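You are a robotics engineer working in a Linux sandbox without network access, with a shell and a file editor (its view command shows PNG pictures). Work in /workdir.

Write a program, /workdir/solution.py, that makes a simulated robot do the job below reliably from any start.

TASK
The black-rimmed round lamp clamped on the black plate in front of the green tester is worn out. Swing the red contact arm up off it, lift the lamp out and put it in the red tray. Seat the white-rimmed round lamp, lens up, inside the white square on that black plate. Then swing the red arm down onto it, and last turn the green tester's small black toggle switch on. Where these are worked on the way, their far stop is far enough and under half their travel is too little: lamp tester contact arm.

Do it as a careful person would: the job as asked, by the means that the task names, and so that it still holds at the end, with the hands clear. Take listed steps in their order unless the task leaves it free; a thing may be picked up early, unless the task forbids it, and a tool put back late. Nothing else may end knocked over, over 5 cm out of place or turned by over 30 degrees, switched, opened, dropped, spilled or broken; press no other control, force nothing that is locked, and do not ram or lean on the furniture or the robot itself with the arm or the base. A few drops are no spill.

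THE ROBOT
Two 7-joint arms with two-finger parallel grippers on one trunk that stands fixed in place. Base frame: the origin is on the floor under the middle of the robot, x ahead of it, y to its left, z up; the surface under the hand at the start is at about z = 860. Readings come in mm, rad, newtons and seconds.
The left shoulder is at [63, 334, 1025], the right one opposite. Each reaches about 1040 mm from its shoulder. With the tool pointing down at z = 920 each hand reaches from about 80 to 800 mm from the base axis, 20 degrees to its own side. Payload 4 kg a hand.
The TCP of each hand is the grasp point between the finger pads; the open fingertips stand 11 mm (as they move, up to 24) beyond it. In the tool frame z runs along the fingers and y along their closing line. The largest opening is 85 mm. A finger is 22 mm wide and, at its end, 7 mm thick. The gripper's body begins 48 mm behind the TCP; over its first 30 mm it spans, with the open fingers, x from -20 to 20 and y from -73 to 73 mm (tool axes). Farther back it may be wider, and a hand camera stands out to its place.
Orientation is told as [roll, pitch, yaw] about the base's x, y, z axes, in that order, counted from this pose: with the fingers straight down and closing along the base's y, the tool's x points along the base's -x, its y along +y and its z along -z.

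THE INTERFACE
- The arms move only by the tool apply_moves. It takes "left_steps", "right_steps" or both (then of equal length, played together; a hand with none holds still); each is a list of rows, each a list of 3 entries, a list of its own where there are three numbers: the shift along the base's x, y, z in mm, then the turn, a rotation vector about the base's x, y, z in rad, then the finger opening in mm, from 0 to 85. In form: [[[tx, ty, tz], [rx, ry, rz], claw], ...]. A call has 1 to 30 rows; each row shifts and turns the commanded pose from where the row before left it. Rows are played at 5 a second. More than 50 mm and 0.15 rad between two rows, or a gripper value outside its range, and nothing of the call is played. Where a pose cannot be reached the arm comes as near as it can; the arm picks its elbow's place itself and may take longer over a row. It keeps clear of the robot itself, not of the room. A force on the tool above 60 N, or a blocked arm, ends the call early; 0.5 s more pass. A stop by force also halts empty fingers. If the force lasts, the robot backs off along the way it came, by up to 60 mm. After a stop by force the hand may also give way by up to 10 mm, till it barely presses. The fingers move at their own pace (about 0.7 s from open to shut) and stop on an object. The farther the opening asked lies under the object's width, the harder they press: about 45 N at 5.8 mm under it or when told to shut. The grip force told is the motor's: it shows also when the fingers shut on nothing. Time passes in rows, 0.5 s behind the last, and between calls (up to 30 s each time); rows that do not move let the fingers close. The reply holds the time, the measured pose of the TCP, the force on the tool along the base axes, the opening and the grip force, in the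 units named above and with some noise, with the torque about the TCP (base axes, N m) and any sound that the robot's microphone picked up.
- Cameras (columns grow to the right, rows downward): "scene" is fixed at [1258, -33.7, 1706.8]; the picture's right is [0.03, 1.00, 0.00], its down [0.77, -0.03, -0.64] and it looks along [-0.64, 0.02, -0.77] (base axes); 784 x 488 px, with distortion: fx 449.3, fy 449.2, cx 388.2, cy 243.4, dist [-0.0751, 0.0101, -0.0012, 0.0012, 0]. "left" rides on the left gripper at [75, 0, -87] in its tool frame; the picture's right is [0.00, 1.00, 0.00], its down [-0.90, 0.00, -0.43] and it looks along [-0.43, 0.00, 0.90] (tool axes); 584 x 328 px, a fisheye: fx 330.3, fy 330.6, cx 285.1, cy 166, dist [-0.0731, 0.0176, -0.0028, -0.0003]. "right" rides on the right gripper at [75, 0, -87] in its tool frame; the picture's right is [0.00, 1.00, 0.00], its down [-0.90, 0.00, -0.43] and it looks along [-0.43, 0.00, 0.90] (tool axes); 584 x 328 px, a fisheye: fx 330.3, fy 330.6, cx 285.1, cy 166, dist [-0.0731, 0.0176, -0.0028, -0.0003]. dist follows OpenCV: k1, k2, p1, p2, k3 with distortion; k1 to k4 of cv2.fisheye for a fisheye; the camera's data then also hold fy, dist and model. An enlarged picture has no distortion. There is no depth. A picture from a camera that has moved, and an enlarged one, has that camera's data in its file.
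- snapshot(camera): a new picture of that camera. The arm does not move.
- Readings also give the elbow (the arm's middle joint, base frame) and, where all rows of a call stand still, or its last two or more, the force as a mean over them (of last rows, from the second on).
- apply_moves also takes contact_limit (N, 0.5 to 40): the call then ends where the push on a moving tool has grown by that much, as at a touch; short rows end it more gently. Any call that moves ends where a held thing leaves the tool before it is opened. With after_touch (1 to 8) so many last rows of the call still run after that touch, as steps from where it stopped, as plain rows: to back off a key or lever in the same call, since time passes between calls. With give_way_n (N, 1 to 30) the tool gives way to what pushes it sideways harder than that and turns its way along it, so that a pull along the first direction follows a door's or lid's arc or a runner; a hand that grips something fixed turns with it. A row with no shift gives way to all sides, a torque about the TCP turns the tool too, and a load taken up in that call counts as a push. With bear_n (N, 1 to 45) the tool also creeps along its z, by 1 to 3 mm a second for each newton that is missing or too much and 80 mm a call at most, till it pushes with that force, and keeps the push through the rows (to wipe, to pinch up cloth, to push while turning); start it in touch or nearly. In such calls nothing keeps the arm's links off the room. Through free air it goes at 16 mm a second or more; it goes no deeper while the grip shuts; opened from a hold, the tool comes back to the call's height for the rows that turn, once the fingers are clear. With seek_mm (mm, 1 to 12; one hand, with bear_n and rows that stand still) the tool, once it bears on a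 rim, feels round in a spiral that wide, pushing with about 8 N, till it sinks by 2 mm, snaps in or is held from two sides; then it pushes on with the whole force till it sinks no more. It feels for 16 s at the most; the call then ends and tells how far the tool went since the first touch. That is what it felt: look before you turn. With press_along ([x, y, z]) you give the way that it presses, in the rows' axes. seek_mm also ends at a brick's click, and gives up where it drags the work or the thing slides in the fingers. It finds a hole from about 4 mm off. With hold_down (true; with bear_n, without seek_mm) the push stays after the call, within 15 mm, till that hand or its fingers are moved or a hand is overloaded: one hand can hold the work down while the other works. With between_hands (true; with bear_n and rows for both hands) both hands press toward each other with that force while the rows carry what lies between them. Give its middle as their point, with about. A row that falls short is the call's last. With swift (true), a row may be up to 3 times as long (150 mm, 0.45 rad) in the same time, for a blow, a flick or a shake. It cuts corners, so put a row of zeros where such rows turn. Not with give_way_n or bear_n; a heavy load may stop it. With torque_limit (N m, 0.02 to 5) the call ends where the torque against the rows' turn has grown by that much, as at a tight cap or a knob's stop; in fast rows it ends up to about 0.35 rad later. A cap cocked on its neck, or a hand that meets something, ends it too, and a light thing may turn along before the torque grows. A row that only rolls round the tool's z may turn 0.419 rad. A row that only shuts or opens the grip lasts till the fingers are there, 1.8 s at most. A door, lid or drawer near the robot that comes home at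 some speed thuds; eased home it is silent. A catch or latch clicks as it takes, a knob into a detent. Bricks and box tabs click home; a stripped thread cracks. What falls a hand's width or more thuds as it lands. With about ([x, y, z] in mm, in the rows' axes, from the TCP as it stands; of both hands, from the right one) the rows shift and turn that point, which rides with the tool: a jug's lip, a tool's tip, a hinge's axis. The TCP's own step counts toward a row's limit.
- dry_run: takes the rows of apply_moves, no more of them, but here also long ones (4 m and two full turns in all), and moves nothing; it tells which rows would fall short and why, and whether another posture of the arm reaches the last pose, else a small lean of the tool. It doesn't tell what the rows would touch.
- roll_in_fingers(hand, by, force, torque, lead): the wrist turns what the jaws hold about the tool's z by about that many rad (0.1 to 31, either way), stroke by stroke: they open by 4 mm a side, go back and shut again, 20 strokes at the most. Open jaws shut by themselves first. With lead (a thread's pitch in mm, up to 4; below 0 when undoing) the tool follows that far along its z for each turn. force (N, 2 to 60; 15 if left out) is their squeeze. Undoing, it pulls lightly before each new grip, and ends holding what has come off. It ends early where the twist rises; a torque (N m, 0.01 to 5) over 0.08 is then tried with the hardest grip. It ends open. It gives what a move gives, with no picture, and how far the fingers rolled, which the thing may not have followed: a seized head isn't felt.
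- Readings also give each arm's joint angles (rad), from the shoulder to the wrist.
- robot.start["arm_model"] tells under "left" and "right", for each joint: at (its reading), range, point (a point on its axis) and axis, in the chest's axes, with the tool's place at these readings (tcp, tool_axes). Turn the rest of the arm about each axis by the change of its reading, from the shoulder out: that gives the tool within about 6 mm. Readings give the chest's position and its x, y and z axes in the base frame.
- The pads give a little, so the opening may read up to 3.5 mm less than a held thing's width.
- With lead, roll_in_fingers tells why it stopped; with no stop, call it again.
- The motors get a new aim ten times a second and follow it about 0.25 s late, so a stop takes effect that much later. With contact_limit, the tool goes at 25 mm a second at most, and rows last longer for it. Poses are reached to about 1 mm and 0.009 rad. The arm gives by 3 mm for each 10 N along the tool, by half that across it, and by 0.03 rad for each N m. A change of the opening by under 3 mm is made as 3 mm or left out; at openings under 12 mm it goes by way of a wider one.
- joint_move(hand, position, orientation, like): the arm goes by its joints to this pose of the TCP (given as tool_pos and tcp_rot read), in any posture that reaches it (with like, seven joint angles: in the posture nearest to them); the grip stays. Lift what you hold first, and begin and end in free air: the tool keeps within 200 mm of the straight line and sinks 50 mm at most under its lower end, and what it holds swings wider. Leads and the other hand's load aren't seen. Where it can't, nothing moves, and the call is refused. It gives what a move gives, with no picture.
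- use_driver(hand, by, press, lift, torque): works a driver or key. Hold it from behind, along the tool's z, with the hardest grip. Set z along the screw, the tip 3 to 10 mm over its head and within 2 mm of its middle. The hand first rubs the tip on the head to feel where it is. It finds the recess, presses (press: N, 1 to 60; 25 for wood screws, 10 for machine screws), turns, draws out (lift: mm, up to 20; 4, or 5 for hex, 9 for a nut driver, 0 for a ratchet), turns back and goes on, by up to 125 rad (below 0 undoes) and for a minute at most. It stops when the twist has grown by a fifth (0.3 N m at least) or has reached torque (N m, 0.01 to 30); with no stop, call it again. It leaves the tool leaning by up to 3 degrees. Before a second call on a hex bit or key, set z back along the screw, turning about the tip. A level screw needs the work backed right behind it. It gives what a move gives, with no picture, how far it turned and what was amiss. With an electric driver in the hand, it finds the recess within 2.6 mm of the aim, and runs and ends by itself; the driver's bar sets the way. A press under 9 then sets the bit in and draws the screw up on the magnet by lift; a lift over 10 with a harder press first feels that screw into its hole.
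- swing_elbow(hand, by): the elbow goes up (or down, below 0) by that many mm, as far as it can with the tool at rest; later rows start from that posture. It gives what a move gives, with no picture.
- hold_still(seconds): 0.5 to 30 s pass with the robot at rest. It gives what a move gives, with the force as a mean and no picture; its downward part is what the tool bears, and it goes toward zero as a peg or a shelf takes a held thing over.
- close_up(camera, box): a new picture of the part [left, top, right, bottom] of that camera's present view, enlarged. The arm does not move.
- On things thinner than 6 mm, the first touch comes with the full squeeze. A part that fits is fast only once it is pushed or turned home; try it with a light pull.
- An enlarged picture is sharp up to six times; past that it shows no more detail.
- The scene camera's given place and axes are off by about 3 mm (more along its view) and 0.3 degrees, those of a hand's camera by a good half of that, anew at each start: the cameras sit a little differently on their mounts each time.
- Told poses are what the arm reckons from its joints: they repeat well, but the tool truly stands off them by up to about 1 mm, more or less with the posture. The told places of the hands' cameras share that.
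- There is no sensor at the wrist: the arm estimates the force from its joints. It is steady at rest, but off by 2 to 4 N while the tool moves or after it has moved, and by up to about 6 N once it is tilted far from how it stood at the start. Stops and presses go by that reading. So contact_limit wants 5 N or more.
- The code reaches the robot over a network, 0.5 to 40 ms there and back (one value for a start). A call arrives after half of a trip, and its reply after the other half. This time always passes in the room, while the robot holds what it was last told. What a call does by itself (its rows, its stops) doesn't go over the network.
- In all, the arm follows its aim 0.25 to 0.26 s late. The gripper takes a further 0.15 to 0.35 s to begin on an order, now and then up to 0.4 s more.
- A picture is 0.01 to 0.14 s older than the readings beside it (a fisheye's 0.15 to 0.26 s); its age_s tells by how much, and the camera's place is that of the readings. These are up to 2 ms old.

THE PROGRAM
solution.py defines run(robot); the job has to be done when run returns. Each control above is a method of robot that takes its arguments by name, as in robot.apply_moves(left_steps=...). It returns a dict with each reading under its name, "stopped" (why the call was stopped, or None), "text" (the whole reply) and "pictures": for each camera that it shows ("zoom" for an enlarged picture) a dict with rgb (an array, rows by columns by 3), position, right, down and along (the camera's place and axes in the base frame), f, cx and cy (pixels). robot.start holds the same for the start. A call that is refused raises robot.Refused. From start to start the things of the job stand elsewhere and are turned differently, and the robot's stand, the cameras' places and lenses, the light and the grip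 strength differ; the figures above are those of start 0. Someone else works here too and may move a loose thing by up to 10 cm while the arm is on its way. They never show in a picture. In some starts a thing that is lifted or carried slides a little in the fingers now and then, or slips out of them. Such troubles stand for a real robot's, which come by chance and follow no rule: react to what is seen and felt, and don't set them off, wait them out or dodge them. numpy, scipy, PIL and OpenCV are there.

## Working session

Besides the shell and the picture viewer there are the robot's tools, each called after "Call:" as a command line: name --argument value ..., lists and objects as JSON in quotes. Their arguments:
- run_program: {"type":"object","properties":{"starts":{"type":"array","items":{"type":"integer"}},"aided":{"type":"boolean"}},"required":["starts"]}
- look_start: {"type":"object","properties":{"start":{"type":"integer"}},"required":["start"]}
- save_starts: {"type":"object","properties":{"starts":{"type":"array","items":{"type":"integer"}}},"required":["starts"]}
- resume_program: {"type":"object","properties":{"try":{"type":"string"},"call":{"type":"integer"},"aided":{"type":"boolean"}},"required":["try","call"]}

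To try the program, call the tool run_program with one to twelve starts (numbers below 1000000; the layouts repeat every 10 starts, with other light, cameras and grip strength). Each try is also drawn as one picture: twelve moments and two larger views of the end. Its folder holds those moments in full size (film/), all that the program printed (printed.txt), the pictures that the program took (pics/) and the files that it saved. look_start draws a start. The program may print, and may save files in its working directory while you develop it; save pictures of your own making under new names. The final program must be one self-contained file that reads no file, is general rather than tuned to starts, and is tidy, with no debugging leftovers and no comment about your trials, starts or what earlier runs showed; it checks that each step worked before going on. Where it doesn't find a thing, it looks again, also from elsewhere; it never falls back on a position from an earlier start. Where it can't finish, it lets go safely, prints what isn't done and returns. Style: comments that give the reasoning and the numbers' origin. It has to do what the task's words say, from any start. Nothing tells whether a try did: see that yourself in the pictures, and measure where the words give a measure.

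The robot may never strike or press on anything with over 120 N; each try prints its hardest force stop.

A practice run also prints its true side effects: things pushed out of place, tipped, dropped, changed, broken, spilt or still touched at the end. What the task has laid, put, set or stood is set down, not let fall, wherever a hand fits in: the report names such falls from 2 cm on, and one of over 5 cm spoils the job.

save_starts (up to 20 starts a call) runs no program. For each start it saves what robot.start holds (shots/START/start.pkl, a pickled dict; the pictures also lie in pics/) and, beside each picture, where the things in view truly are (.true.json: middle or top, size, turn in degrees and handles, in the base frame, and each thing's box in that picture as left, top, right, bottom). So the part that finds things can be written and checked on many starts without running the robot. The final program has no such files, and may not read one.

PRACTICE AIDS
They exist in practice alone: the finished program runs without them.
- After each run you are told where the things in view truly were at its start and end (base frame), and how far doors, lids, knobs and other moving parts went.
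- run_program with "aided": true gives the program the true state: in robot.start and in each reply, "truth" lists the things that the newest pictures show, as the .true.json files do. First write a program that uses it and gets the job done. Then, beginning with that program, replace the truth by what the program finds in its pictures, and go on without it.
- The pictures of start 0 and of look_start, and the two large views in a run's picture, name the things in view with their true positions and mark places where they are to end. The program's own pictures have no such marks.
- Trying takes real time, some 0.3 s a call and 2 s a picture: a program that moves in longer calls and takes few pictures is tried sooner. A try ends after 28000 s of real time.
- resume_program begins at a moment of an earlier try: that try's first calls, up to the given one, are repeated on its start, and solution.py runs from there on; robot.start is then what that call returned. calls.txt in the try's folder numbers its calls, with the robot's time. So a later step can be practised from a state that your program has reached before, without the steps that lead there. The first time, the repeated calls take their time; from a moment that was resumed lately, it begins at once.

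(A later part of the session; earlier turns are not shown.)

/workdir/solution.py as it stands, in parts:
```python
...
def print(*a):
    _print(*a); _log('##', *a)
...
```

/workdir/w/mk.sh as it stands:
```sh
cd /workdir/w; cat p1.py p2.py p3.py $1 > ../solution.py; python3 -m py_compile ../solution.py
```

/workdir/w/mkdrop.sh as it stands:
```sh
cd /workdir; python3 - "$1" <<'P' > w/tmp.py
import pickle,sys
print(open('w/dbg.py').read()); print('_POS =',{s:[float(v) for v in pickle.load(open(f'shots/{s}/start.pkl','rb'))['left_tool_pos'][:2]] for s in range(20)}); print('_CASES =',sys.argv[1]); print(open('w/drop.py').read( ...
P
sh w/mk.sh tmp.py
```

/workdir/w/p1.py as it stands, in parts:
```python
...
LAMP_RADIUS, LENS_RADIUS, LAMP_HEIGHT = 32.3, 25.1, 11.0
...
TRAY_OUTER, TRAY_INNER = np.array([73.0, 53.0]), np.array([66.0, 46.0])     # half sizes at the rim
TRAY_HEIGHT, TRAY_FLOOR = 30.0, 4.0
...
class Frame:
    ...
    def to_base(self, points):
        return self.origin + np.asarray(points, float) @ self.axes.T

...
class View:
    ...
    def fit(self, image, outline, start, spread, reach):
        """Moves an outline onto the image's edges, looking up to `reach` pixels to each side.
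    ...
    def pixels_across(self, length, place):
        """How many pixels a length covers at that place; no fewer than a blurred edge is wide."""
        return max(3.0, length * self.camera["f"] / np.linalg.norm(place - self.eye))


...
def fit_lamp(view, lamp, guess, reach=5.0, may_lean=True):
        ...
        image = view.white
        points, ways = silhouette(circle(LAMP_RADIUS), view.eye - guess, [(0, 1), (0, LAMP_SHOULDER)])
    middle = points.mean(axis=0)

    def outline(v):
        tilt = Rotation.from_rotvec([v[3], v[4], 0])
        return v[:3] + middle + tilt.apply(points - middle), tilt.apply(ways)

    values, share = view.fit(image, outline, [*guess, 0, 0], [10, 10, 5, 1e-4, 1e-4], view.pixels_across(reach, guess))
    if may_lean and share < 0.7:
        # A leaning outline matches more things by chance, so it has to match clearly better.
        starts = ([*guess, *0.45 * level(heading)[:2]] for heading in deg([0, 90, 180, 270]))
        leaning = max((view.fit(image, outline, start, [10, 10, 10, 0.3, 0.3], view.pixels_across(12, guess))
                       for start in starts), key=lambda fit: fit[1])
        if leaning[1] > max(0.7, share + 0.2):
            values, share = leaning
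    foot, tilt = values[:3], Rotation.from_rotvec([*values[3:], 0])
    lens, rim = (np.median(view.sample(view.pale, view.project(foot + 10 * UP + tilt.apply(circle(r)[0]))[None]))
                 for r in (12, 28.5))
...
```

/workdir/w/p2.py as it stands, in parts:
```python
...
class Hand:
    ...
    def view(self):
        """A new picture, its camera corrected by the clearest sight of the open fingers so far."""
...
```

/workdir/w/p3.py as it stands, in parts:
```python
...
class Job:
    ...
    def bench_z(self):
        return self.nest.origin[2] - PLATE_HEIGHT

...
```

```bash
cd /workdir; cat w/p3.py
```

```text
# --------------------------------------------------------------------------------------------- job

LEAN = deg(40)
TIP_AHEAD = 3.6             # the leaning fingers' lowest corner lies this far ahead of the TCP
AROUND_LAMP = 77.0          # 5.5 mm to spare on each side, and the fingertips still meet the fence
GOOD_GRIP = (57.0, 68.0)    # openings on the lamp's rim; the pads give by 3.5 mm
RELEASE = 71.0
GRIP_HEIGHT = 3.5           # fingertips above the lamp's underside, where nothing is in their way
CARRY_HEIGHT = 43.0         # of the lamp over the bench: clears the trays, and a slip is no long fall
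BESIDE_NEST = np.array([0.0, 130.0, 0.0])       # there a carried lamp is clear of plate and arm
SHUT_TIP = np.array([11.0, 0.0, 24.0])          # a corner of the shut fingers' end, in tool axes
ATTEMPTS = 6


def tip_drop(opening):
    """How far the leaning fingers end below the TCP; they reach farther out as they shut."""
    return np.interp(opening, [62, 66, 74, 77, 85], [21.4, 20.8, 19.2, 18.5, 15.7])


def effort(attempt):
    """How far to aim past a lever's stop, and the force that ends the push.

    The robot's arm yields 0.6 mm a newton. Levers take 2 to 40 N, so a stiff one gets more next time.
    """
    return min(12.0 + 6 * attempt, 24.0), min(22.0 + 9 * attempt, 40.0)


def on_bar(angle, along, above):
    """A point that rides with the red bar (plate frame), measured from its hinge and middle line."""
    return HINGE + Rotation.from_rotvec([0, -angle, 0]).apply([along, 0.0, above])


class Job:
    def __init__(self, robot):
        self.robot = robot
        self.hands = Hand(robot, "left"), Hand(robot, "right")
        self.lamp_hand, self.arm_hand = self.hands
        self.plate = None           # as last seen by any camera
        self.nest = None            # the same, as the lamp hand saw it from straight above
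        self.tray = None
        self.last_seen = {}         # where each lamp should be now
        self.taken = None           # the lamp that was picked up and is not yet set down
        self.hang = 0.0             # of its underside below the TCP

    # Finding things

    def scene(self):
        return View(self.robot.snapshot(camera="scene")["pictures"]["scene"])

    def search(self, name, find):
        """Looks for a thing anywhere: twice by the scene camera, then from above with the lamp hand."""
        hand = self.lamp_hand
        hand.park()     # the white arm hides things, and parts of it may pass for a lamp
        for _ in range(2):
            found = find(self.scene())
            if found is not None:
                return found
        for distance, bearing in ((550, 0), (550, 25), (650, 45), (800, 35), (800, 15), (800, -5)):
            heading = hand.side * deg(bearing)
            spot = np.r_[hand.shoulder[:2], BENCH_Z] + distance * level(heading)
            found = find(hand.look_at(spot, tool_axes(heading, LEAN)))
            if found is not None:
                return found
        raise Unfinished(f"the {name} is nowhere to be seen")

    def see_plate(self, hand, point, axes):
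        """Looks at a point of the plate's frame and fits that frame anew; returns the picture."""
        view = hand.look_at(self.plate.to_base(point), axes)
        plate = refind_plate(view, self.plate)
        if plate is None:
            self.plate = self.search("plate", find_plate)
            raise Setback("the plate was not where it had been seen")
        self.plate = plate
        return view

    def over_plate(self, place, margin=0.0):
        x, y, _ = self.plate.from_base(place)
        return PLATE[0] - margin < x < PLATE[2] + margin and PLATE[1] - margin < y < PLATE[3] + margin

    def toward_tester(self):
        return self.plate.yaw - np.pi / 2

    def locate(self, lamp):
        """Looks at a lamp from the travel height; returns its underside's middle and the picture."""
        hand, guess, ruled_out = self.lamp_hand, self.last_seen.pop(lamp, None), []
        for _ in range(5):
            if guess is None:
                guess = self.search(lamp.name, lambda view: find_lamp(view, lamp, BENCH_Z + 5, ruled_out=ruled_out))
            heading = self.toward_tester() if self.over_plate(guess, 20) else hand.outward(guess)
            view = hand.look_at(guess, tool_axes(heading, LEAN))
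            foot = find_lamp(view, lamp, guess[2], around(guess, 200))
            if foot is None:
                ruled_out.append(guess)
            elif np.linalg.norm(foot - guess) < 40:     # else it is looked at squarely first
                self.last_seen[lamp] = foot
                return foot, view
            guess = foot
        raise Setback(f"the {lamp.name} was not where it had been seen")

    # The contact arm and the toggle

    def see_arm(self, attempt):
        """The red arm's angle. Pictures tell it to 3 degrees, so near a stop it is taken to be there.

        The more often it has been pushed against that stop, the more is put down to the picture.
        """
        view = self.see_plate(self.arm_hand, HINGE * [0.5, 0, 0], tool_axes(self.plate.yaw))
        angle = arm_angle(view, self.plate)
        if angle is None:
            raise Setback("the red arm was not seen")
        return next((stop for stop in (ARM_DOWN, ARM_UP) if abs(angle - stop) < deg(5 + attempt)), angle)

    def reach_in(self, hand, target, axes, opening):
        """Brings the fingers to a point of the plate's frame, along their length and feeling ahead."""
        hand.opening, target = opening, self.plate.to_base(target)
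        hand.settle(target - 45 * axes[:, 2], axes)
        if hand.go(target, step=5, touch=8):
            raise Setback("the fingers met something on their way in")

    def raise_arm(self, attempt):
        hand, axes, angle = self.arm_hand, tool_axes(self.plate.yaw), self.see_arm(attempt)
        if angle == ARM_UP:
            hand.park()
            return True
        overrun, limit = effort(attempt)
        if angle < deg(70):
            # The tool stays upright and the bar pivots between the pads' ends, 19 mm below the TCP.
            path = [on_bar(a, 55, -3) + [5, 0, 19] for a in np.linspace(angle, ARM_UP, 22)]
            self.reach_in(hand, path[0], axes, 40.0)
            # It is 16 mm wide. A light pinch lets it pivot, a harder one is for a stiff hinge.
            hand.rest(max(13.0 - 1.5 * attempt, 10.0))
            if hand.width < 14:
                raise Setback("the fingers missed the red arm")
            hand.follow(self.plate.to_base(path[1:]), touch=limit)
            hand.rest(40.0)
        # The pads hold the bar back a little, so shut fingers push its end home, 4 mm above its pin.
        clear, home = (HINGE + [x + SHUT_TIP[0], 0, 68 + SHUT_TIP[2]] for x in (42, 5 - overrun))
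        hand.settle(self.plate.to_base(clear), axes)
        hand.rest(0.0)
        hand.go(self.plate.to_base(home), step=3, touch=limit)
        hand.go(self.plate.to_base(clear), step=10)
        return False

    def lower_arm(self, attempt):
        hand, axes = self.arm_hand, tool_axes(self.plate.yaw)
        if attempt == 0:
            self.lamp_hand.park()
        angle = self.see_arm(attempt)
        if angle == ARM_DOWN:
            hand.park()
            return True
        overrun, limit = effort(attempt)
        # The shut fingers' front edge pushes on the bar's back, 62 mm out, starting 12 mm behind it.
        path = [on_bar(a, 62, BAR[2][1]) + SHUT_TIP * [-1, 0, 1]
                for a in np.linspace(angle + 12 / 62, ARM_DOWN - overrun / 62, 28)]
        self.reach_in(hand, path[0], axes, 0.0)
        hand.follow(self.plate.to_base(path[1:]), touch=limit)
        hand.go(hand.aim + 25 * UP, step=10)
        return False

    def switch_on(self, attempt):
        hand = self.lamp_hand
        view = self.see_plate(hand, [TOGGLE_END[0], -45, 0], tool_axes(self.toward_tester(), LEAN))
        if display_shows_text(view, self.plate):
            hand.park()
            return True
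        # Shut fingers lift the toggle with their upper side, 11 mm from their ends. Leaning 52
        # degrees, that side is flat enough to carry it and the hand still clears the plate.
        axes = tool_axes(self.toward_tester(), deg(52))
        under = TOGGLE_END - self.plate.axes.T @ axes @ (SHUT_TIP - [0, 0, 11]) - 6 * UP
        self.reach_in(hand, under, axes, 0.0)
        # It snaps over half way, so the rest of its travel is the overrun.
        overrun, limit = effort(attempt)
        hand.go(hand.aim + (6 + TOGGLE_TRAVEL / 2 + overrun) * UP, step=2, touch=limit)
        hand.go(hand.aim - 40 * axes[:, 2], step=10)
        return False

    # Lamps

    def free_heading(self, view, foot):
        """The heading, within the wrist's easy range, that leaves the fingers the most room."""
        hand, spots = self.lamp_hand, clutter(view, foot)

        def cost(turn):
            heading = hand.outward(foot) + turn
            along, across = spots @ level(heading), abs(spots @ level(heading + np.pi / 2))
            # Seen from above: the fingers with 6 mm to spare, and their wider linkage higher up.
            fingers = np.sum((across < 58) & (along > -32) & (along < 24))
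            linkage = np.sum((across < 80) & (along > -70) & (along < 5))
            far = not hand.reaches(foot + 80 * UP, tool_axes(heading, LEAN))
            return 1e6 * far + fingers + 0.1 * linkage + 5 * abs(turn)

        return hand.outward(foot) + min(deg(np.arange(-70, 71, 5)), key=cost)

    def pick(self, lamp, foot, view):
        """Takes a lamp by its rim and lifts it to the carrying height, clear of the plate."""
        hand, on_plate = self.lamp_hand, self.over_plate(foot)
        heading = self.toward_tester() if self.over_plate(foot, 20) else self.free_heading(view, foot)
        axes = tool_axes(heading, LEAN)

        def tcp(tips):
            return np.r_[(foot - TIP_AHEAD * level(heading))[:2], tips + tip_drop(hand.opening)]

        # From the hover the camera looks straight down on the lamp, so its height doesn't matter.
        hover = tcp(foot[2] + 40)
        hand.go(hover + (TRAVEL_Z - hover[2]) * axes[:, 2] / axes[2, 2], axes)
        hand.settle(hover, axes)
        view = hand.view()
        foot = fit_lamp(view, lamp, foot)
        if foot is None:
            raise Setback(f"the {lamp.name} has been moved")
        if on_plate:
            self.nest = refind_plate(view, self.plate) or self.nest

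        hand.opening = AROUND_LAMP
        hand.settle(tcp(foot[2] + LAMP_HEIGHT + 6), axes, step=10)
        touched = hand.go(tcp(foot[2] - 5), step=1, touch=TOUCH)
        ground = hand.position[2] - tip_drop(hand.opening)
        if ground > foot[2] + LAMP_HEIGHT - 2:
            raise Setback(f"a finger landed on something beside the {lamp.name}")
        # Unless the fingertips stand on something higher, like the fence, they tell the lamp's level.
        underside = ground if touched and ground < foot[2] + 3 else foot[2]
        hand.go(np.r_[hand.aim[:2], max(ground, underside + GRIP_HEIGHT) + tip_drop(2 * LAMP_RADIUS - 2)])
        hand.rest(SQUEEZE)
        if not GOOD_GRIP[0] < hand.width < GOOD_GRIP[1]:
            raise Setback(f"the fingers missed the {lamp.name}")
        if not on_plate and underside > self.bench_z() + 4:     # it leans, with its low edge on the bench
            underside = self.bench_z()
        hand.holds_lamp, self.taken, self.hang = True, lamp, hand.position[2] - underside
        hand.go(np.r_[hand.aim[:2], self.carry_z()], step=5)
        if self.over_plate(foot, 40):
            hand.go(np.r_[self.plate.to_base(BESIDE_NEST)[:2], self.carry_z()], step=20)

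    def bench_z(self):
        return self.nest.origin[2] - PLATE_HEIGHT

    def carry_z(self):
        return self.bench_z() + CARRY_HEIGHT + self.hang

    def held_foot(self):
        """Where the held lamp should be; the tool's z, leaning 40 degrees, points to it."""
        hand = self.lamp_hand
        return hand.position + TIP_AHEAD / np.sin(LEAN) * hand.axes[:, 2] * [1, 1, 0] - self.hang * UP

    def release(self):
        """Opens just enough to be free of the lamp and lifts the fingers straight out."""
        hand = self.lamp_hand
        hand.holds_lamp = False
        self.last_seen[self.taken], self.taken = self.held_foot(), None
        hand.rest(RELEASE)
        hand.go(hand.aim + 30 * UP, step=8)

    def tray_pose(self, tray):
        """How to put the lamp into the tray: (level TCP position, heading, lean, room for the fingers).

        The open fingers are 97 mm wide over their backs, more than the tray is inside, so they have
        to stand askew in it. Where the arm cannot reach that, only their thin ends may dip in.
        """
        hand, poses = self.lamp_hand, []
        for lean in LEAN + deg([0, 12, 24]):        # leaning more reaches farther, but tips the lamp
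            z = self.carry_z() + LAMP_RADIUS * np.sin(lean - LEAN)
            for shift in (0, -10, 10, -20, 20):
                place = tray.to_base([shift, 0, 0])
                for turn in deg(np.arange(-70, 71, 5)):
                    heading = hand.outward(place) + turn
                    position = np.r_[(place - TIP_AHEAD * level(heading))[:2], z]
                    if hand.reaches(position, tool_axes(heading, lean)):
                        corners = Frame(*place, heading).to_base(
                            [(along, side * across, 0) for along, across in ((17, 43), (-17, 43), (10, 49), (-13, 49))
                             for side in (1, -1)])
                        room = np.min(TRAY_INNER - abs(tray.from_base(corners)[:, :2]))
                        merit = (min(room, 10) if room > 4 else 0) - abs(turn) - abs(shift) / 20
                        poses.append((merit, position, heading, lean, room))
            if poses:
                return max(poses, key=lambda pose: pose[0])[1:]
        raise Unfinished("the red tray is out of reach")

    def put_in_tray(self):
        hand = self.lamp_hand
        for _ in range(4):
            guess = self.tray
            position, heading, lean, room = self.tray_pose(guess)
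            # From 28 mm short of its middle the camera sees its far end, and most of its sides.
            hand.settle(np.r_[(guess.origin - 28 * level(heading))[:2], position[2]], tool_axes(heading, lean), 20)
            view = hand.view()
            self.tray = fit_tray(view, guess) or find_tray(view, self.bench_z(), around(guess.origin, 250))
            if self.tray is None:       # out of the scene camera's way, and clear of the tray
                hand.go(hand.aim - 110 * level(heading), step=20)
                self.tray = find_tray(self.scene(), self.bench_z())
                if self.tray is None:
                    raise Setback("the red tray was not where it had been seen")
            elif np.linalg.norm(self.tray.origin - guess.origin) < 25:      # else it is looked at squarely first
                break
        else:
            raise Setback("the red tray could not be made out")
        position, heading, lean, room = self.tray_pose(self.tray)
        hand.settle(position, tool_axes(heading, lean), 20)
        # The fingers are thin over their last 7 mm; from there the lamp is 13 mm over the floor.
        lowest = TRAY_FLOOR + self.hang - 4 if room > 4 else TRAY_HEIGHT - 7 + tip_drop(hand.width)
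        hand.go(np.r_[hand.aim[:2], self.bench_z() + lowest], step=1.5, touch=TOUCH)
        self.release()

    def push_off_rim(self, tray, foot):
        """Sweeps shut fingers inward, 4 mm over the tray's rim, so that a lamp leaning on it lies down."""
        hand, heading = self.lamp_hand, self.lamp_hand.outward(foot)
        axes, lamp = tool_axes(heading, LEAN), tray.from_base(foot) * [1, 1, 0]
        wall = np.argmin(TRAY_INNER - abs(lamp[:2]))
        out = np.eye(3)[wall] * np.sign(lamp[wall])
        corner = axes @ (SHUT_TIP * [-1, 0, 1])         # the fingers' lowest
        # That corner goes from well outside the lamp to 5 mm inside the rim.
        start, end = (np.r_[tray.to_base(point)[:2], self.bench_z() + TRAY_HEIGHT + 4] - corner
                      for point in (lamp + (LAMP_RADIUS + 25) * out, lamp + (TRAY_INNER[wall] - 5 - lamp @ out) * out))
        hand.opening = 0.0
        hand.settle(start + 60 * UP, axes)
        if not hand.go(start, step=5, touch=TOUCH):
            hand.go(end, step=3, touch=TOUCH)
        hand.go(hand.aim + 30 * UP, step=8)

    def seat(self):
        hand, axes = self.lamp_hand, tool_axes(self.toward_tester(), LEAN)
        hand.settle(np.r_[self.nest.to_base(BESIDE_NEST)[:2], self.carry_z()], axes, step=20)
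        # Lamp and nest are both measured from straight above, so the camera's error cancels.
        foot = fit_lamp(hand.view(), NEW, self.held_foot(), reach=8, may_lean=False)
        if foot is None:
            raise Setback(f"the {NEW.name} is not level in the fingers")
        above = (self.nest.origin + hand.position - foot)[:2]
        hand.go(np.r_[above, self.carry_z()], step=20)
        hand.settle(np.r_[above, self.nest.origin[2] + self.hang + SQUARE_HEIGHT + 7], axes, step=5)
        hand.go(np.r_[hand.aim[:2], self.nest.origin[2] + self.hang - 5], step=1, touch=TOUCH)
        self.release()

    def discard_worn(self, attempt):
        self.tray = self.tray or self.search("red tray", lambda view: find_tray(view, BENCH_Z))
        foot, view = self.locate(WORN)
        tray = find_tray(view, BENCH_Z, around(foot, 180))
        if tray is None or any(abs(tray.from_base(foot)[:2]) > TRAY_INNER):
            self.pick(WORN, foot, view)
            self.put_in_tray()
        elif foot[2] > self.bench_z() + TRAY_FLOOR + 7:     # leaning on the rim, it is 13 mm up or more
            self.push_off_rim(tray, foot)
        else:
            return True
        return False

    def seat_new(self, attempt):
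        foot, view = self.locate(NEW)
        plate = refind_plate(view, self.plate) if self.over_plate(foot) else None
        # The lamp has 3 mm of play in the square; any farther out it would lie on the fence.
        if plate is not None and all(abs(plate.from_base(foot)[:2]) < 2.7):
            return True
        self.pick(NEW, foot, view)
        self.seat()
        return False

    # The whole

    def prepare(self, attempt):
        for hand in self.hands:
            hand.view()
            hand.park()
        self.plate = self.nest = self.search("plate", find_plate)
        if level(self.toward_tester())[1] > 0:
            self.arm_hand, self.lamp_hand = self.hands
        self.last_seen[WORN] = self.plate.origin
        return True

    def let_go(self):
        """Sets down what is held, opens the fingers and draws the hands back."""
        if self.taken is not None:      # it has slipped, or is set down, right under the fingers
            self.last_seen[self.taken], self.taken = np.r_[self.held_foot()[:2], BENCH_Z + 10], None
        for hand in self.hands:
            try:
                if hand.holds_lamp:
                    hand.holds_lamp = False
                    hand.go(np.r_[hand.aim[:2], BENCH_Z + self.hang - 5], step=2, touch=TOUCH)
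                if hand.aim[2] < TRAVEL_Z - 5:
                    hand.rest(min(hand.width + 12, WIDE_OPEN))
                    hand.go(hand.aim + 15 * UP, step=5)
                    hand.rise()
            except Setback as setback:
                print(f"While drawing back, {setback}.")

    def carry_out(self, step):
        """Repeats a step until it sees that its goal is reached; each step looks before it acts."""
        for attempt in range(ATTEMPTS):
            try:
                if step(attempt):
                    return
            except Setback as setback:
                print(f"Trying again: {setback}.")
                self.let_go()
        raise Unfinished(f"it did not work in {ATTEMPTS} attempts")


def run(robot):
    job = Job(robot)
    steps = [("find the tester's plate", job.prepare),
             ("swing the red arm up", job.raise_arm),
             (f"put the {WORN.name} in the red tray", job.discard_worn),
             (f"seat the {NEW.name} in the white square", job.seat_new),
             ("swing the red arm down", job.lower_arm),
             ("turn the toggle switch on", job.switch_on)]
    for index, (_, step) in enumerate(steps):
        try:
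            job.carry_out(step)
        except (Unfinished, robot.Refused) as reason:
            job.let_go()
            print(f"Stopped: {reason}. Not done: {'; '.join(name for name, _ in steps[index:])}.")
            return
    print("The job is done.")
```

```bash
cd /workdir; sh w/mkdrop.sh "{3:('worn','tray',-14),2:('worn','tray',-22),8:('worn','tray',18),4:('worn','plate',63),6:('new','plate',63),5:('worn','tray',-6),7:('worn','tray',6)}"; tail -30 solution.py | head -8
```

```text
_POS = {0: [372.2, 55.8], 1: [371.4, 59.6], 2: [429.4, 164.5], 3: [440.9, 128.3], 4: [449.8, 96.0], 5: [363.5, 99.4], 6: [453.1, 80.4], 7: [362.6, 101.3], 8: [438.5, 138.8], 9: [445.0, 115.6], 10: [449.8, 93.2], 11: [369.6, 68.3], 12: [444.6, 118.6], 13: [438.7, 137.5], 14: [368.1, 79.3], 15: [350.8, 134.6], 16: [368.7, 75.5], 17: [449.2, 96.6], 18: [437.7, 140.7], 19: [434.6, 148.1]}
_CASES = {3:('worn','tray',-14),2:('worn','tray',-22),8:('worn','tray',18),4:('worn','plate',63),6:('new','plate',63),5:('worn','tray',-6),7:('worn','tray',6)}
# ---- development only: provoked slips
_KEY = {372: 0}
def _start_no(robot):
    x = robot.start['left_tool_pos'][0]; y = robot.start['left_tool_pos'][1]
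    return min(_POS, key=lambda s: np.hypot(_POS[s][0]-x, _POS[s][1]-y))
```

Call:
run_program --starts '[3,2,8,4,6,5,7]' --aided true

```text
start 3: the program ran to its end; ended at 186 s after 121 calls; force stops 0; side effects: none; picture: runs/015_start3/film.png
truly, at the start (base frame, mm): lamp tester contact arm middle [486.0, -75.0, 911.0], turned to 88.0 degrees (shut 0.0, open 88.0); puck lamp middle [540.0, -75.0, 883.0], turned 180.0 degrees; reject tray middle [743.0, 196.0, 875.0], turned -147.0 degrees; puck lamp middle [582.0, 153.0, 865.0], turned -5.0 degrees; lamp tester nest top [540.0, -75.0, 878.0], turned 180.0 degrees; lamp tester switch middle [590.0, -150.0, 923.0], turned to -25.0 degrees (shut -25.0, open 25.0); pass tray middle [370.0, 142.0, 875.0], turned 180.0 degrees; lamp tester dial middle [444.0, -154.0, 920.0], turned to 0.0 degrees (shut 0.0, open 180.0); fuse middle [770.0, 74.0, 862.0], turned 172.0 degrees
truly, at the end (base frame, mm): lamp tester contact arm middle [486.0, -75.0, 911.0], turned to 88.0 degrees (shut 0.0, open 88.0); puck lamp middle [718.0, 174.0, 869.0], turned -121.0 degrees; reject tray middle [743.0, 196.0, 875.0], turned -147.0 degrees; puck lamp middle [539.0, -75.0, 883.0], turned -76.0 degrees; lamp tester nest top [540.0, -75.0, 878.0], turned 180.0 degrees; lamp tester switch middle [590.0, -150.0, 937.0], turned to 25.0 degrees (shut -25.0, open 25.0); lamp tester dial middle [444.0, -154.0, 920.0], turned to 0.0 degrees (shut 0.0, open 180.0); pass tray middle [370.0, 142.0, 875.0], turned 180.0 degrees; fuse test key middle [780.0, -125.0, 927.0], slid to -0.0 (shut 0.0, open 5.0)
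truly, parts that move: lamp tester contact arm turns from 0 (shut) to 88 (open) degrees: 88 at the start, -0 to 88 on the way, 88 at the end; lamp tester switch turns from -25 (shut) to 25 (open) degrees: -25 at the start, -25 to 25 on the way, 25 at the end; lamp tester dial turns from 0 (shut) to 180 (open) degrees: 0 at the start, 0 to 0 on the way, 0 at the end; fuse test key slides from 0 (shut) to 5 (open) mm: -0 at the start, -0 to -0 on the way, -0 at the end
Trying again: the lamp slipped out of the fingers.
The job is done.

start 2: the program ran to its end; ended at 196 s after 130 calls; force stops 0; side effects: none; picture: runs/015_start2/film.png
truly, at the start (base frame, mm): lamp tester contact arm middle [486.0, -75.0, 911.0], turned to 88.0 degrees (shut 0.0, open 88.0); puck lamp middle [540.0, -75.0, 883.0], turned 180.0 degrees; reject tray middle [810.0, 258.0, 875.0], turned -177.0 degrees; puck lamp middle [602.0, 53.0, 865.0], turned 167.0 degrees; lamp tester nest top [540.0, -75.0, 878.0], turned 180.0 degrees; lamp tester switch middle [590.0, -150.0, 923.0], turned to -25.0 degrees (shut -25.0, open 25.0); pass tray middle [370.0, 218.0, 875.0], turned 180.0 degrees; lamp tester dial middle [444.0, -154.0, 920.0], turned to 0.0 degrees (shut 0.0, open 180.0); fuse middle [770.0, 150.0, 862.0], turned 172.0 degrees
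truly, at the end (base frame, mm): lamp tester contact arm middle [486.0, -75.0, 911.0], turned to 88.0 degrees (shut 0.0, open 88.0); puck lamp middle [784.0, 243.0, 869.0], turned -149.0 degrees; reject tray middle [810.0, 258.0, 875.0], turned -177.0 degrees; puck lamp middle [541.0, -75.0, 883.0], turned 105.0 degrees; lamp tester nest top [540.0, -75.0, 878.0], turned 180.0 degrees; lamp tester switch middle [590.0, -150.0, 937.0], turned to 25.0 degrees (shut -25.0, open 25.0); lamp tester dial middle [444.0, -154.0, 920.0], turned to 0.0 degrees (shut 0.0, open 180.0); pass tray middle [370.0, 218.0, 875.0], turned 180.0 degrees; fuse test key middle [780.0, -125.0, 927.0], slid to -0.0 (shut 0.0, open 5.0); fuse middle [770.0, 150.0, 862.0], turned 172.0 degrees
truly, parts that move: lamp tester contact arm turns from 0 (shut) to 88 (open) degrees: 88 at the start, -0 to 88 on the way, 88 at the end; lamp tester switch turns from -25 (shut) to 25 (open) degrees: -25 at the start, -25 to 25 on the way, 25 at the end; lamp tester dial turns from 0 (shut) to 180 (open) degrees: 0 at the start, 0 to 0 on the way, 0 at the end; fuse test key slides from 0 (shut) to 5 (open) mm: -0 at the start, -0 to -0 on the way, -0 at the end
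Trying again: the lamp slipped out of the fingers.
The job is done.

start 8: the program ran to its end; ended at 241 s after 155 calls; force stops 0; side effects: none; picture: runs/015_start8/film.png
truly, at the start (base frame, mm): lamp tester contact arm middle [486.0, -75.0, 911.0], turned to 88.0 degrees (shut 0.0, open 88.0); puck lamp middle [540.0, -75.0, 883.0], turned 180.0 degrees; reject tray middle [829.0, 130.0, 875.0], turned 112.0 degrees; puck lamp middle [595.0, 60.0, 865.0], turned 146.0 degrees; lamp tester nest top [540.0, -75.0, 878.0], turned 180.0 degrees; lamp tester switch middle [590.0, -150.0, 923.0], turned to -25.0 degrees (shut -25.0, open 25.0); pass tray middle [370.0, 64.0, 875.0], turned 180.0 degrees; lamp tester dial middle [444.0, -154.0, 920.0], turned to 0.0 degrees (shut 0.0, open 180.0); fuse middle [770.0, -4.0, 862.0], turned 172.0 degrees
truly, at the end (base frame, mm): lamp tester contact arm middle [486.0, -75.0, 911.0], turned to 88.0 degrees (shut 0.0, open 88.0); puck lamp middle [830.0, 129.0, 869.0], turned -148.0 degrees; reject tray middle [829.0, 130.0, 875.0], turned 112.0 degrees; puck lamp middle [540.0, -75.0, 883.0], turned 83.0 degrees; lamp tester nest top [540.0, -75.0, 878.0], turned 180.0 degrees; lamp tester switch middle [590.0, -150.0, 937.0], turned to 25.0 degrees (shut -25.0, open 25.0); lamp tester dial middle [444.0, -154.0, 920.0], turned to 0.0 degrees (shut 0.0, open 180.0); pass tray middle [370.0, 64.0, 875.0], turned 180.0 degrees; fuse test key middle [780.0, -125.0, 927.0], slid to -0.0 (shut 0.0, open 5.0)
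truly, parts that move: lamp tester contact arm turns from 0 (shut) to 88 (open) degrees: 88 at the start, -0 to 88 on the way, 88 at the end; lamp tester switch turns from -25 (shut) to 25 (open) degrees: -25 at the start, -25 to 25 on the way, 25 at the end; lamp tester dial turns from 0 (shut) to 180 (open) degrees: 0 at the start, 0 to 0 on the way, 0 at the end; fuse test key slides from 0 (shut) to 5 (open) mm: -0 at the start, -0 to -0 on the way, -0 at the end; hot air dial turns from 0 (shut) to 140 (open) degrees: 0 at the start, 0 to 0 on the way, 0 at the end
Trying again: the lamp slipped out of the fingers.
The job is done.

start 4: the program ran to its end; ended at 224 s after 153 calls; force stops 0; side effects: none; picture: runs/015_start4/film.png
truly, at the start (base frame, mm): lamp tester contact arm middle [486.0, -175.0, 911.0], turned to 88.0 degrees (shut 0.0, open 88.0); puck lamp middle [540.0, -175.0, 883.0], turned 180.0 degrees; reject tray middle [795.0, 109.0, 875.0], turned -22.0 degrees; puck lamp middle [594.0, -58.0, 865.0], turned -133.0 degrees; lamp tester nest top [540.0, -175.0, 878.0], turned 180.0 degrees; lamp tester switch middle [590.0, -250.0, 923.0], turned to -25.0 degrees (shut -25.0, open 25.0); pass tray middle [370.0, 72.0, 875.0], turned 180.0 degrees; lamp tester dial middle [444.0, -254.0, 920.0], turned to 0.0 degrees (shut 0.0, open 180.0); fuse middle [770.0, 4.0, 862.0], turned 172.0 degrees
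truly, at the end (base frame, mm): lamp tester contact arm middle [486.0, -175.0, 911.0], turned to 88.0 degrees (shut 0.0, open 88.0); puck lamp middle [797.0, 112.0, 869.0], turned -44.0 degrees; reject tray middle [795.0, 109.0, 875.0], turned -22.0 degrees; puck lamp middle [540.0, -175.0, 883.0], turned 172.0 degrees; lamp tester nest top [540.0, -175.0, 878.0], turned 180.0 degrees; lamp tester switch middle [590.0, -250.0, 937.0], turned to 25.0 degrees (shut -25.0, open 25.0); lamp tester dial middle [444.0, -254.0, 920.0], turned to 0.0 degrees (shut 0.0, open 180.0); pass tray middle [370.0, 72.0, 875.0], turned 180.0 degrees; fuse test key middle [780.0, -225.0, 927.0], slid to -0.0 (shut 0.0, open 5.0)
truly, parts that move: lamp tester contact arm turns from 0 (shut) to 88 (open) degrees: 88 at the start, -0 to 88 on the way, 88 at the end; lamp tester switch turns from -25 (shut) to 25 (open) degrees: -25 at the start, -25 to 25 on the way, 25 at the end; lamp tester dial turns from 0 (shut) to 180 (open) degrees: 0 at the start, 0 to 0 on the way, 0 at the end; fuse test key slides from 0 (shut) to 5 (open) mm: -0 at the start, -0 to -0 on the way, -0 at the end
Trying again: the lamp slipped out of the fingers.
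The job is done.

start 6: the program ran to its end; ended at 222 s after 149 calls; force stops 0; side effects: none; picture: runs/015_start6/film.png
truly, at the start (base frame, mm): lamp tester contact arm middle [486.0, -125.0, 911.0], turned to 88.0 degrees (shut 0.0, open 88.0); puck lamp middle [540.0, -125.0, 883.0], turned 180.0 degrees; reject tray middle [847.0, 144.0, 875.0], turned 23.0 degrees; puck lamp middle [587.0, 74.0, 865.0], turned 170.0 degrees; lamp tester nest top [540.0, -125.0, 878.0], turned 180.0 degrees; lamp tester switch middle [590.0, -200.0, 923.0], turned to -25.0 degrees (shut -25.0, open 25.0); pass tray middle [370.0, 101.0, 875.0], turned 180.0 degrees; lamp tester dial middle [444.0, -204.0, 920.0], turned to 0.0 degrees (shut 0.0, open 180.0); fuse middle [770.0, 33.0, 862.0], turned 172.0 degrees; fuse middle [830.0, 21.0, 862.0], turned -166.0 degrees; fuse test key middle [780.0, -175.0, 927.0], slid to -0.0 (shut 0.0, open 5.0)
truly, at the end (base frame, mm): lamp tester contact arm middle [486.0, -125.0, 911.0], turned to 88.0 degrees (shut 0.0, open 88.0); puck lamp middle [848.0, 143.0, 869.0], turned -128.0 degrees; reject tray middle [847.0, 144.0, 875.0], turned 23.0 degrees; puck lamp middle [539.0, -124.0, 883.0], turned 108.0 degrees; lamp tester nest top [540.0, -125.0, 878.0], turned 180.0 degrees; lamp tester switch middle [590.0, -200.0, 937.0], turned to 25.0 degrees (shut -25.0, open 25.0); lamp tester dial middle [444.0, -204.0, 920.0], turned to 0.0 degrees (shut 0.0, open 180.0); pass tray middle [370.0, 101.0, 875.0], turned 180.0 degrees; fuse test key middle [780.0, -175.0, 927.0], slid to -0.0 (shut 0.0, open 5.0)
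truly, parts that move: lamp tester contact arm turns from 0 (shut) to 88 (open) degrees: 88 at the start, -0 to 88 on the way, 88 at the end; lamp tester switch turns from -25 (shut) to 25 (open) degrees: -25 at the start, -25 to 25 on the way, 25 at the end; lamp tester dial turns from 0 (shut) to 180 (open) degrees: 0 at the start, 0 to 0 on the way, 0 at the end; fuse test key slides from 0 (shut) to 5 (open) mm: -0 at the start, -0 to -0 on the way, -0 at the end; hot air dial turns from 0 (shut) to 140 (open) degrees: 0 at the start, 0 to 0 on the way, 0 at the end
Trying again: the lamp slipped out of the fingers.
The job is done.

start 5: the program ran to its end; ended at 229 s after 154 calls; force stops 0; side effects: none; picture: runs/015_start5/film.png
truly, at the start (base frame, mm): lamp tester contact arm middle [486.0, -125.0, 911.0], turned to 88.0 degrees (shut 0.0, open 88.0); puck lamp middle [540.0, -125.0, 883.0], turned 180.0 degrees; reject tray middle [810.0, 194.0, 875.0], turned -177.0 degrees; puck lamp middle [592.0, 103.0, 865.0], turned -63.0 degrees; lamp tester nest top [540.0, -125.0, 878.0], turned 180.0 degrees; lamp tester switch middle [590.0, -200.0, 923.0], turned to -25.0 degrees (shut -25.0, open 25.0); lamp tester dial middle [444.0, -204.0, 920.0], turned to 0.0 degrees (shut 0.0, open 180.0); pass tray middle [370.0, 154.0, 875.0], turned 180.0 degrees
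truly, at the end (base frame, mm): lamp tester contact arm middle [486.0, -125.0, 911.0], turned to 88.0 degrees (shut 0.0, open 88.0); puck lamp middle [777.0, 181.0, 869.0], turned -155.0 degrees; reject tray middle [810.0, 194.0, 875.0], turned -177.0 degrees; puck lamp middle [540.0, -126.0, 883.0], turned -132.0 degrees; lamp tester nest top [540.0, -125.0, 878.0], turned 180.0 degrees; lamp tester switch middle [590.0, -200.0, 937.0], turned to 25.0 degrees (shut -25.0, open 25.0); lamp tester dial middle [444.0, -204.0, 920.0], turned to 0.0 degrees (shut 0.0, open 180.0); pass tray middle [370.0, 154.0, 875.0], turned 180.0 degrees; fuse test key middle [780.0, -175.0, 927.0], slid to -0.0 (shut 0.0, open 5.0)
truly, parts that move: lamp tester contact arm turns from 0 (shut) to 88 (open) degrees: 88 at the start, -0 to 88 on the way, 88 at the end; lamp tester switch turns from -25 (shut) to 25 (open) degrees: -25 at the start, -25 to 25 on the way, 25 at the end; lamp tester dial turns from 0 (shut) to 180 (open) degrees: 0 at the start, 0 to 0 on the way, 0 at the end; fuse test key slides from 0 (shut) to 5 (open) mm: -0 at the start, -0 to -0 on the way, -0 at the end
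Trying again: the lamp slipped out of the fingers.
Trying again: the white-rimmed lamp has been moved.
The job is done.

start 7: the program ran to its end; ended at 218 s after 141 calls; force stops 0; side effects: none; picture: runs/015_start7/film.png
truly, at the start (base frame, mm): lamp tester contact arm middle [486.0, -125.0, 911.0], turned to 88.0 degrees (shut 0.0, open 88.0); puck lamp middle [540.0, -125.0, 883.0], turned 180.0 degrees; reject tray middle [755.0, 39.0, 875.0], turned 14.0 degrees; puck lamp middle [609.0, 145.0, 865.0], turned -97.0 degrees; lamp tester nest top [540.0, -125.0, 878.0], turned 180.0 degrees; lamp tester switch middle [590.0, -200.0, 923.0], turned to -25.0 degrees (shut -25.0, open 25.0); lamp tester dial middle [444.0, -204.0, 920.0], turned to 0.0 degrees (shut 0.0, open 180.0); pass tray middle [370.0, 8.0, 875.0], turned 180.0 degrees
truly, at the end (base frame, mm): lamp tester contact arm middle [486.0, -125.0, 911.0], turned to 88.0 degrees (shut 0.0, open 88.0); puck lamp middle [756.0, 38.0, 869.0], turned -163.0 degrees; reject tray middle [755.0, 39.0, 875.0], turned 14.0 degrees; puck lamp middle [538.0, -125.0, 883.0], turned -169.0 degrees; lamp tester nest top [540.0, -125.0, 878.0], turned 180.0 degrees; lamp tester switch middle [590.0, -200.0, 937.0], turned to 25.0 degrees (shut -25.0, open 25.0); lamp tester dial middle [444.0, -204.0, 920.0], turned to 0.0 degrees (shut 0.0, open 180.0); fuse test key middle [780.0, -175.0, 927.0], slid to -0.0 (shut 0.0, open 5.0); pass tray middle [370.0, 8.0, 875.0], turned 180.0 degrees
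truly, parts that move: lamp tester contact arm turns from 0 (shut) to 88 (open) degrees: 88 at the start, -0 to 88 on the way, 88 at the end; lamp tester switch turns from -25 (shut) to 25 (open) degrees: -25 at the start, -25 to 25 on the way, 25 at the end; lamp tester dial turns from 0 (shut) to 180 (open) degrees: 0 at the start, 0 to 0 on the way, 0 at the end; fuse test key slides from 0 (shut) to 5 (open) mm: -0 at the start, -0 to -0 on the way, -0 at the end; hot air dial turns from 0 (shut) to 140 (open) degrees: 0 at the start, 0 to 0 on the way, 0 at the end
Trying again: the lamp slipped out of the fingers.
The job is done.
```

```bash
cd /workdir; grep -c push_off runs/015_start*/log.txt; for s in 3 5; do echo == $s; grep -A45 DROP runs/015_start$s/log.txt | cut -c1-190; done
```

```text
runs/015_start2/log.txt:5
runs/015_start3/log.txt:0
runs/015_start4/log.txt:0
runs/015_start5/log.txt:10
runs/015_start6/log.txt:0
runs/015_start7/log.txt:0
runs/015_start8/log.txt:0
== 3
DROP at [694.6 162.2 860. ]
53 carry_out>discard_worn>_dpick>rest l [691.4 164.9 928.3] [-31.5  39.8] F [-1.6 -0.6  0.7] w 75.2 0.1   
54 carry_out>discard_worn>_dpick>rest l [691.4 164.8 928.3] [-31.5  39.8] F [-1.6 -0.7  0.7] w 75.2 0.1   
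55 carry_out>discard_worn>_dpick>rest l [691.4 164.9 928.3] [-31.5  39.8] F [-1.6 -0.6  0.7] w 49.9 0.0   
## Trying again: the lamp slipped out of the fingers.
56 carry_out>let_go>rest l [691.4 164.8 928.3] [-31.5  39.8] F [-1.6 -0.6  0.8] w 62.0 0.0   
57 carry_out>let_go>go l [691.  164.6 944.3] [-31.5  39.8] F [-1.2 -1.  -0.3] w 62.0 0.0   
58 carry_out>let_go>rise>go l [ 628.5  202.6 1030.9] [-31.5  39.9] F [-1.1 -0.2  0.7] w 62.0 0.0   
59 locate>look_at>settle>go l [ 624.   181.3 1030.2] [-15.3  40.1] F [-1.1 -0.7  0.3] w 85.1 0.1   
60 discard_worn>locate>look_at>settle>rest l [ 624.1  181.4 1030.2] [-15.3  40.1] F [-1.8 -0.5  0.4] w 85.1 0.2   
61 carry_out>discard_worn>locate>look_at>view snapshot {'camera': 'left'}
    camera_error (array([ 0.6, -0.6,  1.4]), np.float64(0.9999999365713528))
    fit_lamp [717.5 172.6 865.5]
    fit_tray [741.9 194.2 860.5  32.7]
62 carry_out>seat_new>locate>search>park l [ 462.7  304.1 1150.4] [-4.2  0.2] F [-1.3  0.   0.2] w 85.1 0.0   [0.098, 0.211, 0.047, 1.283, -0.009, 1.642, 0.021]
63 carry_out>seat_new>locate>search>scene snapshot {'camera': 'scene'}
    fit_lamp [583.9 155.8 865.1]
64 locate>look_at>settle>go l [ 514.3  180.3 1029.2] [-18.8  39.9] F [-0.7 -1.3  0.9] w 85.1 0.1   
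65 seat_new>locate>look_at>settle>rest l [ 514.8  179.6 1029.2] [-18.8  40. ] F [-0.1  0.   0.1] w 85.1 0.1   
66 carry_out>seat_new>locate>look_at>view snapshot {'camera': 'left'}
    camera_error (array([ 0.9, -0.9,  1.4]), np.float64(0.9999999365632466))
    fit_lamp [580.7 152.2 862. ]
67 seat_new>_dpick>pick>go l [ 488.1  185.  1029.1] [-19.3  40.1] F [-0.9 -0.3  0.4] w 85.1 0.0   
68 _dpick>pick>settle>go l [577.7 152.8 917.5] [-19.4  39.7] F [-1.1 -1.   0.2] w 85.1 0.0   
69 seat_new>_dpick>pick>settle>rest l [577.6 153.4 917.2] [-19.4  39.7] F [-1.  -0.9  0. ] w 85.1 0.0   
70 carry_out>seat_new>_dpick>pick>view snapshot {'camera': 'left'}
    camera_error (array([ 1.1, -0.7,  1.4]), np.float64(0.9999999365852137))
    fit_lamp [581.8 152.2 859. ]
71 _dpick>pick>settle>go l [578.9 153.3 893.8] [-19.4  39.7] F [-0.9 -1.   0.4] w 77.2 0.0   
72 seat_new>_dpick>pick>settle>rest l [579.  153.3 894.3] [-19.4  39.7] F [-0.8 -1.2  0.5] w 77.2 0.0   
73 seat_new>_dpick>pick>go l [578.9 153.5 876.8] [-19.4  39.7] F [-1.  -0.6  1. ] w 77.2 0.4 STOP row 22 (left hand): the force on the tool changed by as much as   
74 seat_new>_dpick>pick>go l [578.4 153.7 882.8] [-19.4  39.7] F [-1.1 -1.6  0.1] w 77.2 0.0   
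75 carry_out>seat_new>_dpick>pick>rest l [578.9 153.5 883.2] [-19.4  39.8] F [-1.7 -0.8  0.6] w 62.0 20.3   
76 seat_new>_dpick>pick>go l [579.1 153.3 927.4] [-19.4  39.8] F [-1.  -1.  -0.8] w 62.0 20.9   
77 seat_new>seat>settle>go l [538.2  53.9 927.2] [-90.4  39.7] F [-1.8 -0.2 -1.6] w 60.5 18.9   
78 carry_out>seat_new>seat>settle>rest l [538.3  53.6 927.4] [-90.4  39.7] F [-3.1 -1.  -1. ] w 60.5 19.1   
79 carry_out>seat_new>seat>view snapshot {'camera': 'left'}
    fit_lamp [538.9  49.3 897.6]
80 carry_out>seat_new>seat>go l [538.5 -72.  926.7] [-90.3  39.7] F [-1.4 -1.  -1. ] w 60.5 19.5   
81 seat_new>seat>settle>go l [537.9 -72.4 914.6] [-90.4  39.7] F [-1.6 -0.7 -0.6] w 60.5 18.9   
82 carry_out>seat_new>seat>settle>rest l [538.2 -72.4 915.2] [-90.4  39.7] F [-1.5 -0.8 -0.5] w 60.5 19.4   
83 carry_out>seat_new>seat>go l [537.9 -72.5 906.7] [-90.4  39.8] F [-2.3 -0.6 -1.2] w 60.5 18.8 STOP row 14 (left hand): the force on the tool changed by as much as   
84 carry_out>seat_new>seat>go hold_still {'seconds': 0.5}
85 carry_out>seat_new>seat>release>rest l [537.9 -72.6 906.7] [-90.5  39.8] F [-2.1 -0.6 -1.6] w 71.3 0.1   
86 seat_new>seat>release>go l [537.4 -72.3 937.4] [-90.4  39.7] F [-1.9 -0.8 -0.1] w 71.3 0.1   
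87 locate>look_at>rise>go l [ 538.3    5.9 1030.3] [-90.3  39.8] F [-0.6  0.3 -0.3] w 85.1 0.1   
== 5
DROP at [745.3 148.6 860. ]
51 carry_out>discard_worn>_dpick>rest l [743.5 151.7 929.6] [-60.9  40.1] F [-1.5  2.  -0.9] w 74.9 0.0   
52 carry_out>discard_worn>_dpick>rest l [743.5 151.7 929.6] [-60.9  40.1] F [-1.6  2.2 -0.7] w 74.9 0.1   
53 carry_out>discard_worn>_dpick>rest l [743.5 151.7 929.6] [-60.9  40.1] F [-1.5  1.7 -0.6] w 49.5 0.0   
## Trying again: the lamp slipped out of the fingers.
54 carry_out>let_go>rest l [743.5 151.7 929.6] [-60.9  40.1] F [-1.6  2.  -0.7] w 61.7 0.0   
55 carry_out>let_go>go l [743.3 152.1 945.4] [-60.9  40.1] F [-0.8  1.2 -2.4] w 61.7 0.1   
56 carry_out>let_go>rise>go l [ 707.9  214.8 1030.8] [-60.7  40.1] F [ 0.  -1.2 -0.5] w 61.7 0.2   
57 locate>look_at>settle>go l [ 675.7  168.3 1030.1] [-15.3  40. ] F [-0.3  1.8  0.1] w 85.1 0.0   
58 discard_worn>locate>look_at>settle>rest l [ 675.1  167.3 1030.5] [-15.2  40.1] F [-0.2  2.7 -0.4] w 85.1 0.0   
59 carry_out>discard_worn>locate>look_at>view snapshot {'camera': 'left'}
    camera_error (array([ 0.5,  2. , -3.6]), np.float64(0.9999999363975369))
    fit_lamp [750.2 155.  885.6]
    fit_tray [810.3 194.3 861.1   3.1]
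60 discard_worn>push_off_rim>settle>go l [686.2 152.9 979.3] [-14.4  40. ] F [-1.5  1.3  0. ] w 0.0 17.2   
61 ry_out>discard_worn>push_off_rim>settle>rest l [686.2 153.  979.4] [-14.4  40. ] F [-1.3  1.1  0.2] w 0.0 17.1   
62 carry_out>discard_worn>push_off_rim>go l [686.2 153.6 920.5] [-14.4  40. ] F [-1.2  0.6 -0.8] w 0.0 17.3   
63 carry_out>discard_worn>push_off_rim>go l [744.1 157.8 920.4] [-14.4  40. ] F [-2.5  1.2 -0.8] w 0.0 17.1   
64 carry_out>discard_worn>push_off_rim>go l [744.1 157.5 949.4] [-14.4  40. ] F [-1.4  2.2 -1.6] w 0.0 17.1   
65 locate>look_at>rise>go l [ 678.2  174.5 1031.3] [-14.5  40.1] F [-0.8  0.4  0.2] w 84.8 0.0   
66 locate>look_at>settle>go l [ 684.2  173.1 1030.7] [-14.5  39.9] F [-1.6  1.3  0. ] w 84.8 0.0   
67 discard_worn>locate>look_at>settle>rest l [ 684.1  173.1 1030.7] [-14.5  40. ] F [-1.6  1.7 -0.1] w 84.8 0.0   
68 locate>look_at>settle>go l [ 683.5  171.5 1029.5] [-14.5  40. ] F [-0.5  2.1 -0.1] w 84.8 0.0   
69 discard_worn>locate>look_at>settle>rest l [ 683.5  171.4 1029.5] [-14.5  40. ] F [-0.4  1.9  0. ] w 84.8 0.0   
70 carry_out>discard_worn>locate>look_at>view snapshot {'camera': 'left'}
    camera_error (array([ 1.1,  1.8, -4.3]), np.float64(0.9999999363067175))
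    fit_lamp [778.4 176.  876.6]
    fit_tray [810.  193.9 860.6   3. ]
71 discard_worn>push_off_rim>settle>go l [774.4 120.8 979.6] [-12.7  40.2] F [ 0.5  1.6 -1. ] w 0.0 18.5   
72 ry_out>discard_worn>push_off_rim>settle>rest l [774.6 120.9 979.3] [-12.7  40.1] F [ 0.5  1.7 -1.1] w 0.0 18.5   
73 carry_out>discard_worn>push_off_rim>go l [774.2 120.8 919.8] [-12.7  40.2] F [-0.7  0.5  0.2] w 0.0 18.6   
74 carry_out>discard_worn>push_off_rim>go l [772.7 153.5 919.5] [-12.7  40.1] F [-1.   0.8 -0.2] w 0.0 19.2   
75 carry_out>discard_worn>push_off_rim>go l [772.6 153.7 949.2] [-12.7  40.1] F [-1.9 -0.4 -0.6] w 0.0 18.2   
76 locate>look_at>rise>go l [ 705.8  168.9 1030.7] [-12.7  40.1] F [-0.5  1.2 -0.5] w 84.8 0.0   
77 locate>look_at>settle>go l [ 709.3  192.  1031.7] [-12.7  40.1] F [-0.7  2.  -0.3] w 84.8 0.1   
78 discard_worn>locate>look_at>settle>rest l [ 709.2  192.  1031.3] [-12.7  40.1] F [-0.7  2.   0. ] w 84.8 0.0   
79 locate>look_at>settle>go l [ 709.7  191.  1030.1] [-12.4  39.8] F [-1.3  1.7  0.5] w 84.8 0.0   
80 discard_worn>locate>look_at>settle>rest l [ 709.6  191.1 1030.4] [-12.4  39.9] F [-1.   1.7  0.4] w 84.8 0.2   
81 carry_out>discard_worn>locate>look_at>view snapshot {'camera': 'left'}
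    camera_error (array([ 1.2,  1.9, -4.2]), np.float64(0.999999936303738))
    fit_lamp [777.3 181.8 867.3]
    fit_tray [810.8 194.  860.1   3.1]
82 carry_out>seat_new>locate>search>park l [ 462.9  303.8 1150. ] [-4.5  0.2] F [ 0.1 -1.8  0.5] w 84.8 0.1   [0.099, 0.213, 0.051, 1.285, -0.012, 1.642, 0.028]
83 carry_out>seat_new>locate>search>scene snapshot {'camera': 'scene'}
    fit_lamp [594.1 106.1 864.7]
84 locate>look_at>settle>go l [ 526.5  134.8 1030.9] [-22.8  39.4] F [-0.5  1.9  0.1] w 84.8 0.1   
```

```bash
cd /workdir; sed -i 's/^ATTEMPTS = 6$/ATTEMPTS = 8                # of each step; the last one only checks, and a lamp may slip more than once/' w/p3.py; sh w/mk.sh; awk 'length>118 {print FILENAME": "FNR": "length}' w/p1.py w/p2.py w/p3.py; python3 - <<'P'
import re,ast
s=open('/workdir/solution.py').read()
t=ast.parse(s)
names=set()
for n in ast.walk(t):
    if isinstance(n,ast.FunctionDef): names.add(n.name)
    if isinstance(n,ast.Name) and isinstance(n.ctx,ast.Store): names.add(n.id)
    if isinstance(n,ast.Attribute) and isinstance(n.ctx,ast.Store): names.add(n.attr)
    if isinstance(n,ast.arg): names.add(n.arg)
for n in sorted(names):
    if len(re.findall(r'\b'+n+r'\b',s))<2: print('once',n)
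print(len(s.split('\n')))
P
python3 -m pyflakes solution.py 2>&1 | head
```

```text
w/p1.py: 343: 119
w/p3.py: 314: 119
once run
971
python3.13: No module named pyflakes
```

```bash
cd /workdir; python3 - <<'P'
p='w/p1.py'; s=open(p).read()
a="""    values, share = view.fit(image, outline, [*guess, 0, 0], [10, 10, 5, 1e-4, 1e-4], view.pixels_across(reach, guess))
"""
b="""    values, share = view.fit(image, outline, [*guess, 0, 0], [10, 10, 5, 1e-4, 1e-4],
                             view.pixels_across(reach, guess))
"""
assert a in s; open(p,'w').write(s.replace(a,b))
p='w/p3.py'; s=open(p).read()
a="""        start, end = (np.r_[tray.to_base(point)[:2], self.bench_z() + TRAY_HEIGHT + 4] - corner
                      for point in (lamp + (LAMP_RADIUS + 25) * out, lamp + (TRAY_INNER[wall] - 5 - lamp @ out) * out))
"""
b="""        start, end = (np.r_[tray.to_base(lamp + shift * out)[:2], self.bench_z() + TRAY_HEIGHT + 4] - corner
                      for shift in (LAMP_RADIUS + 25, TRAY_INNER[wall] - 5 - lamp @ out))
"""
assert a in s; open(p,'w').write(s.replace(a,b))
P
sh w/mk.sh dbg.py
```

```text
(no output)
```

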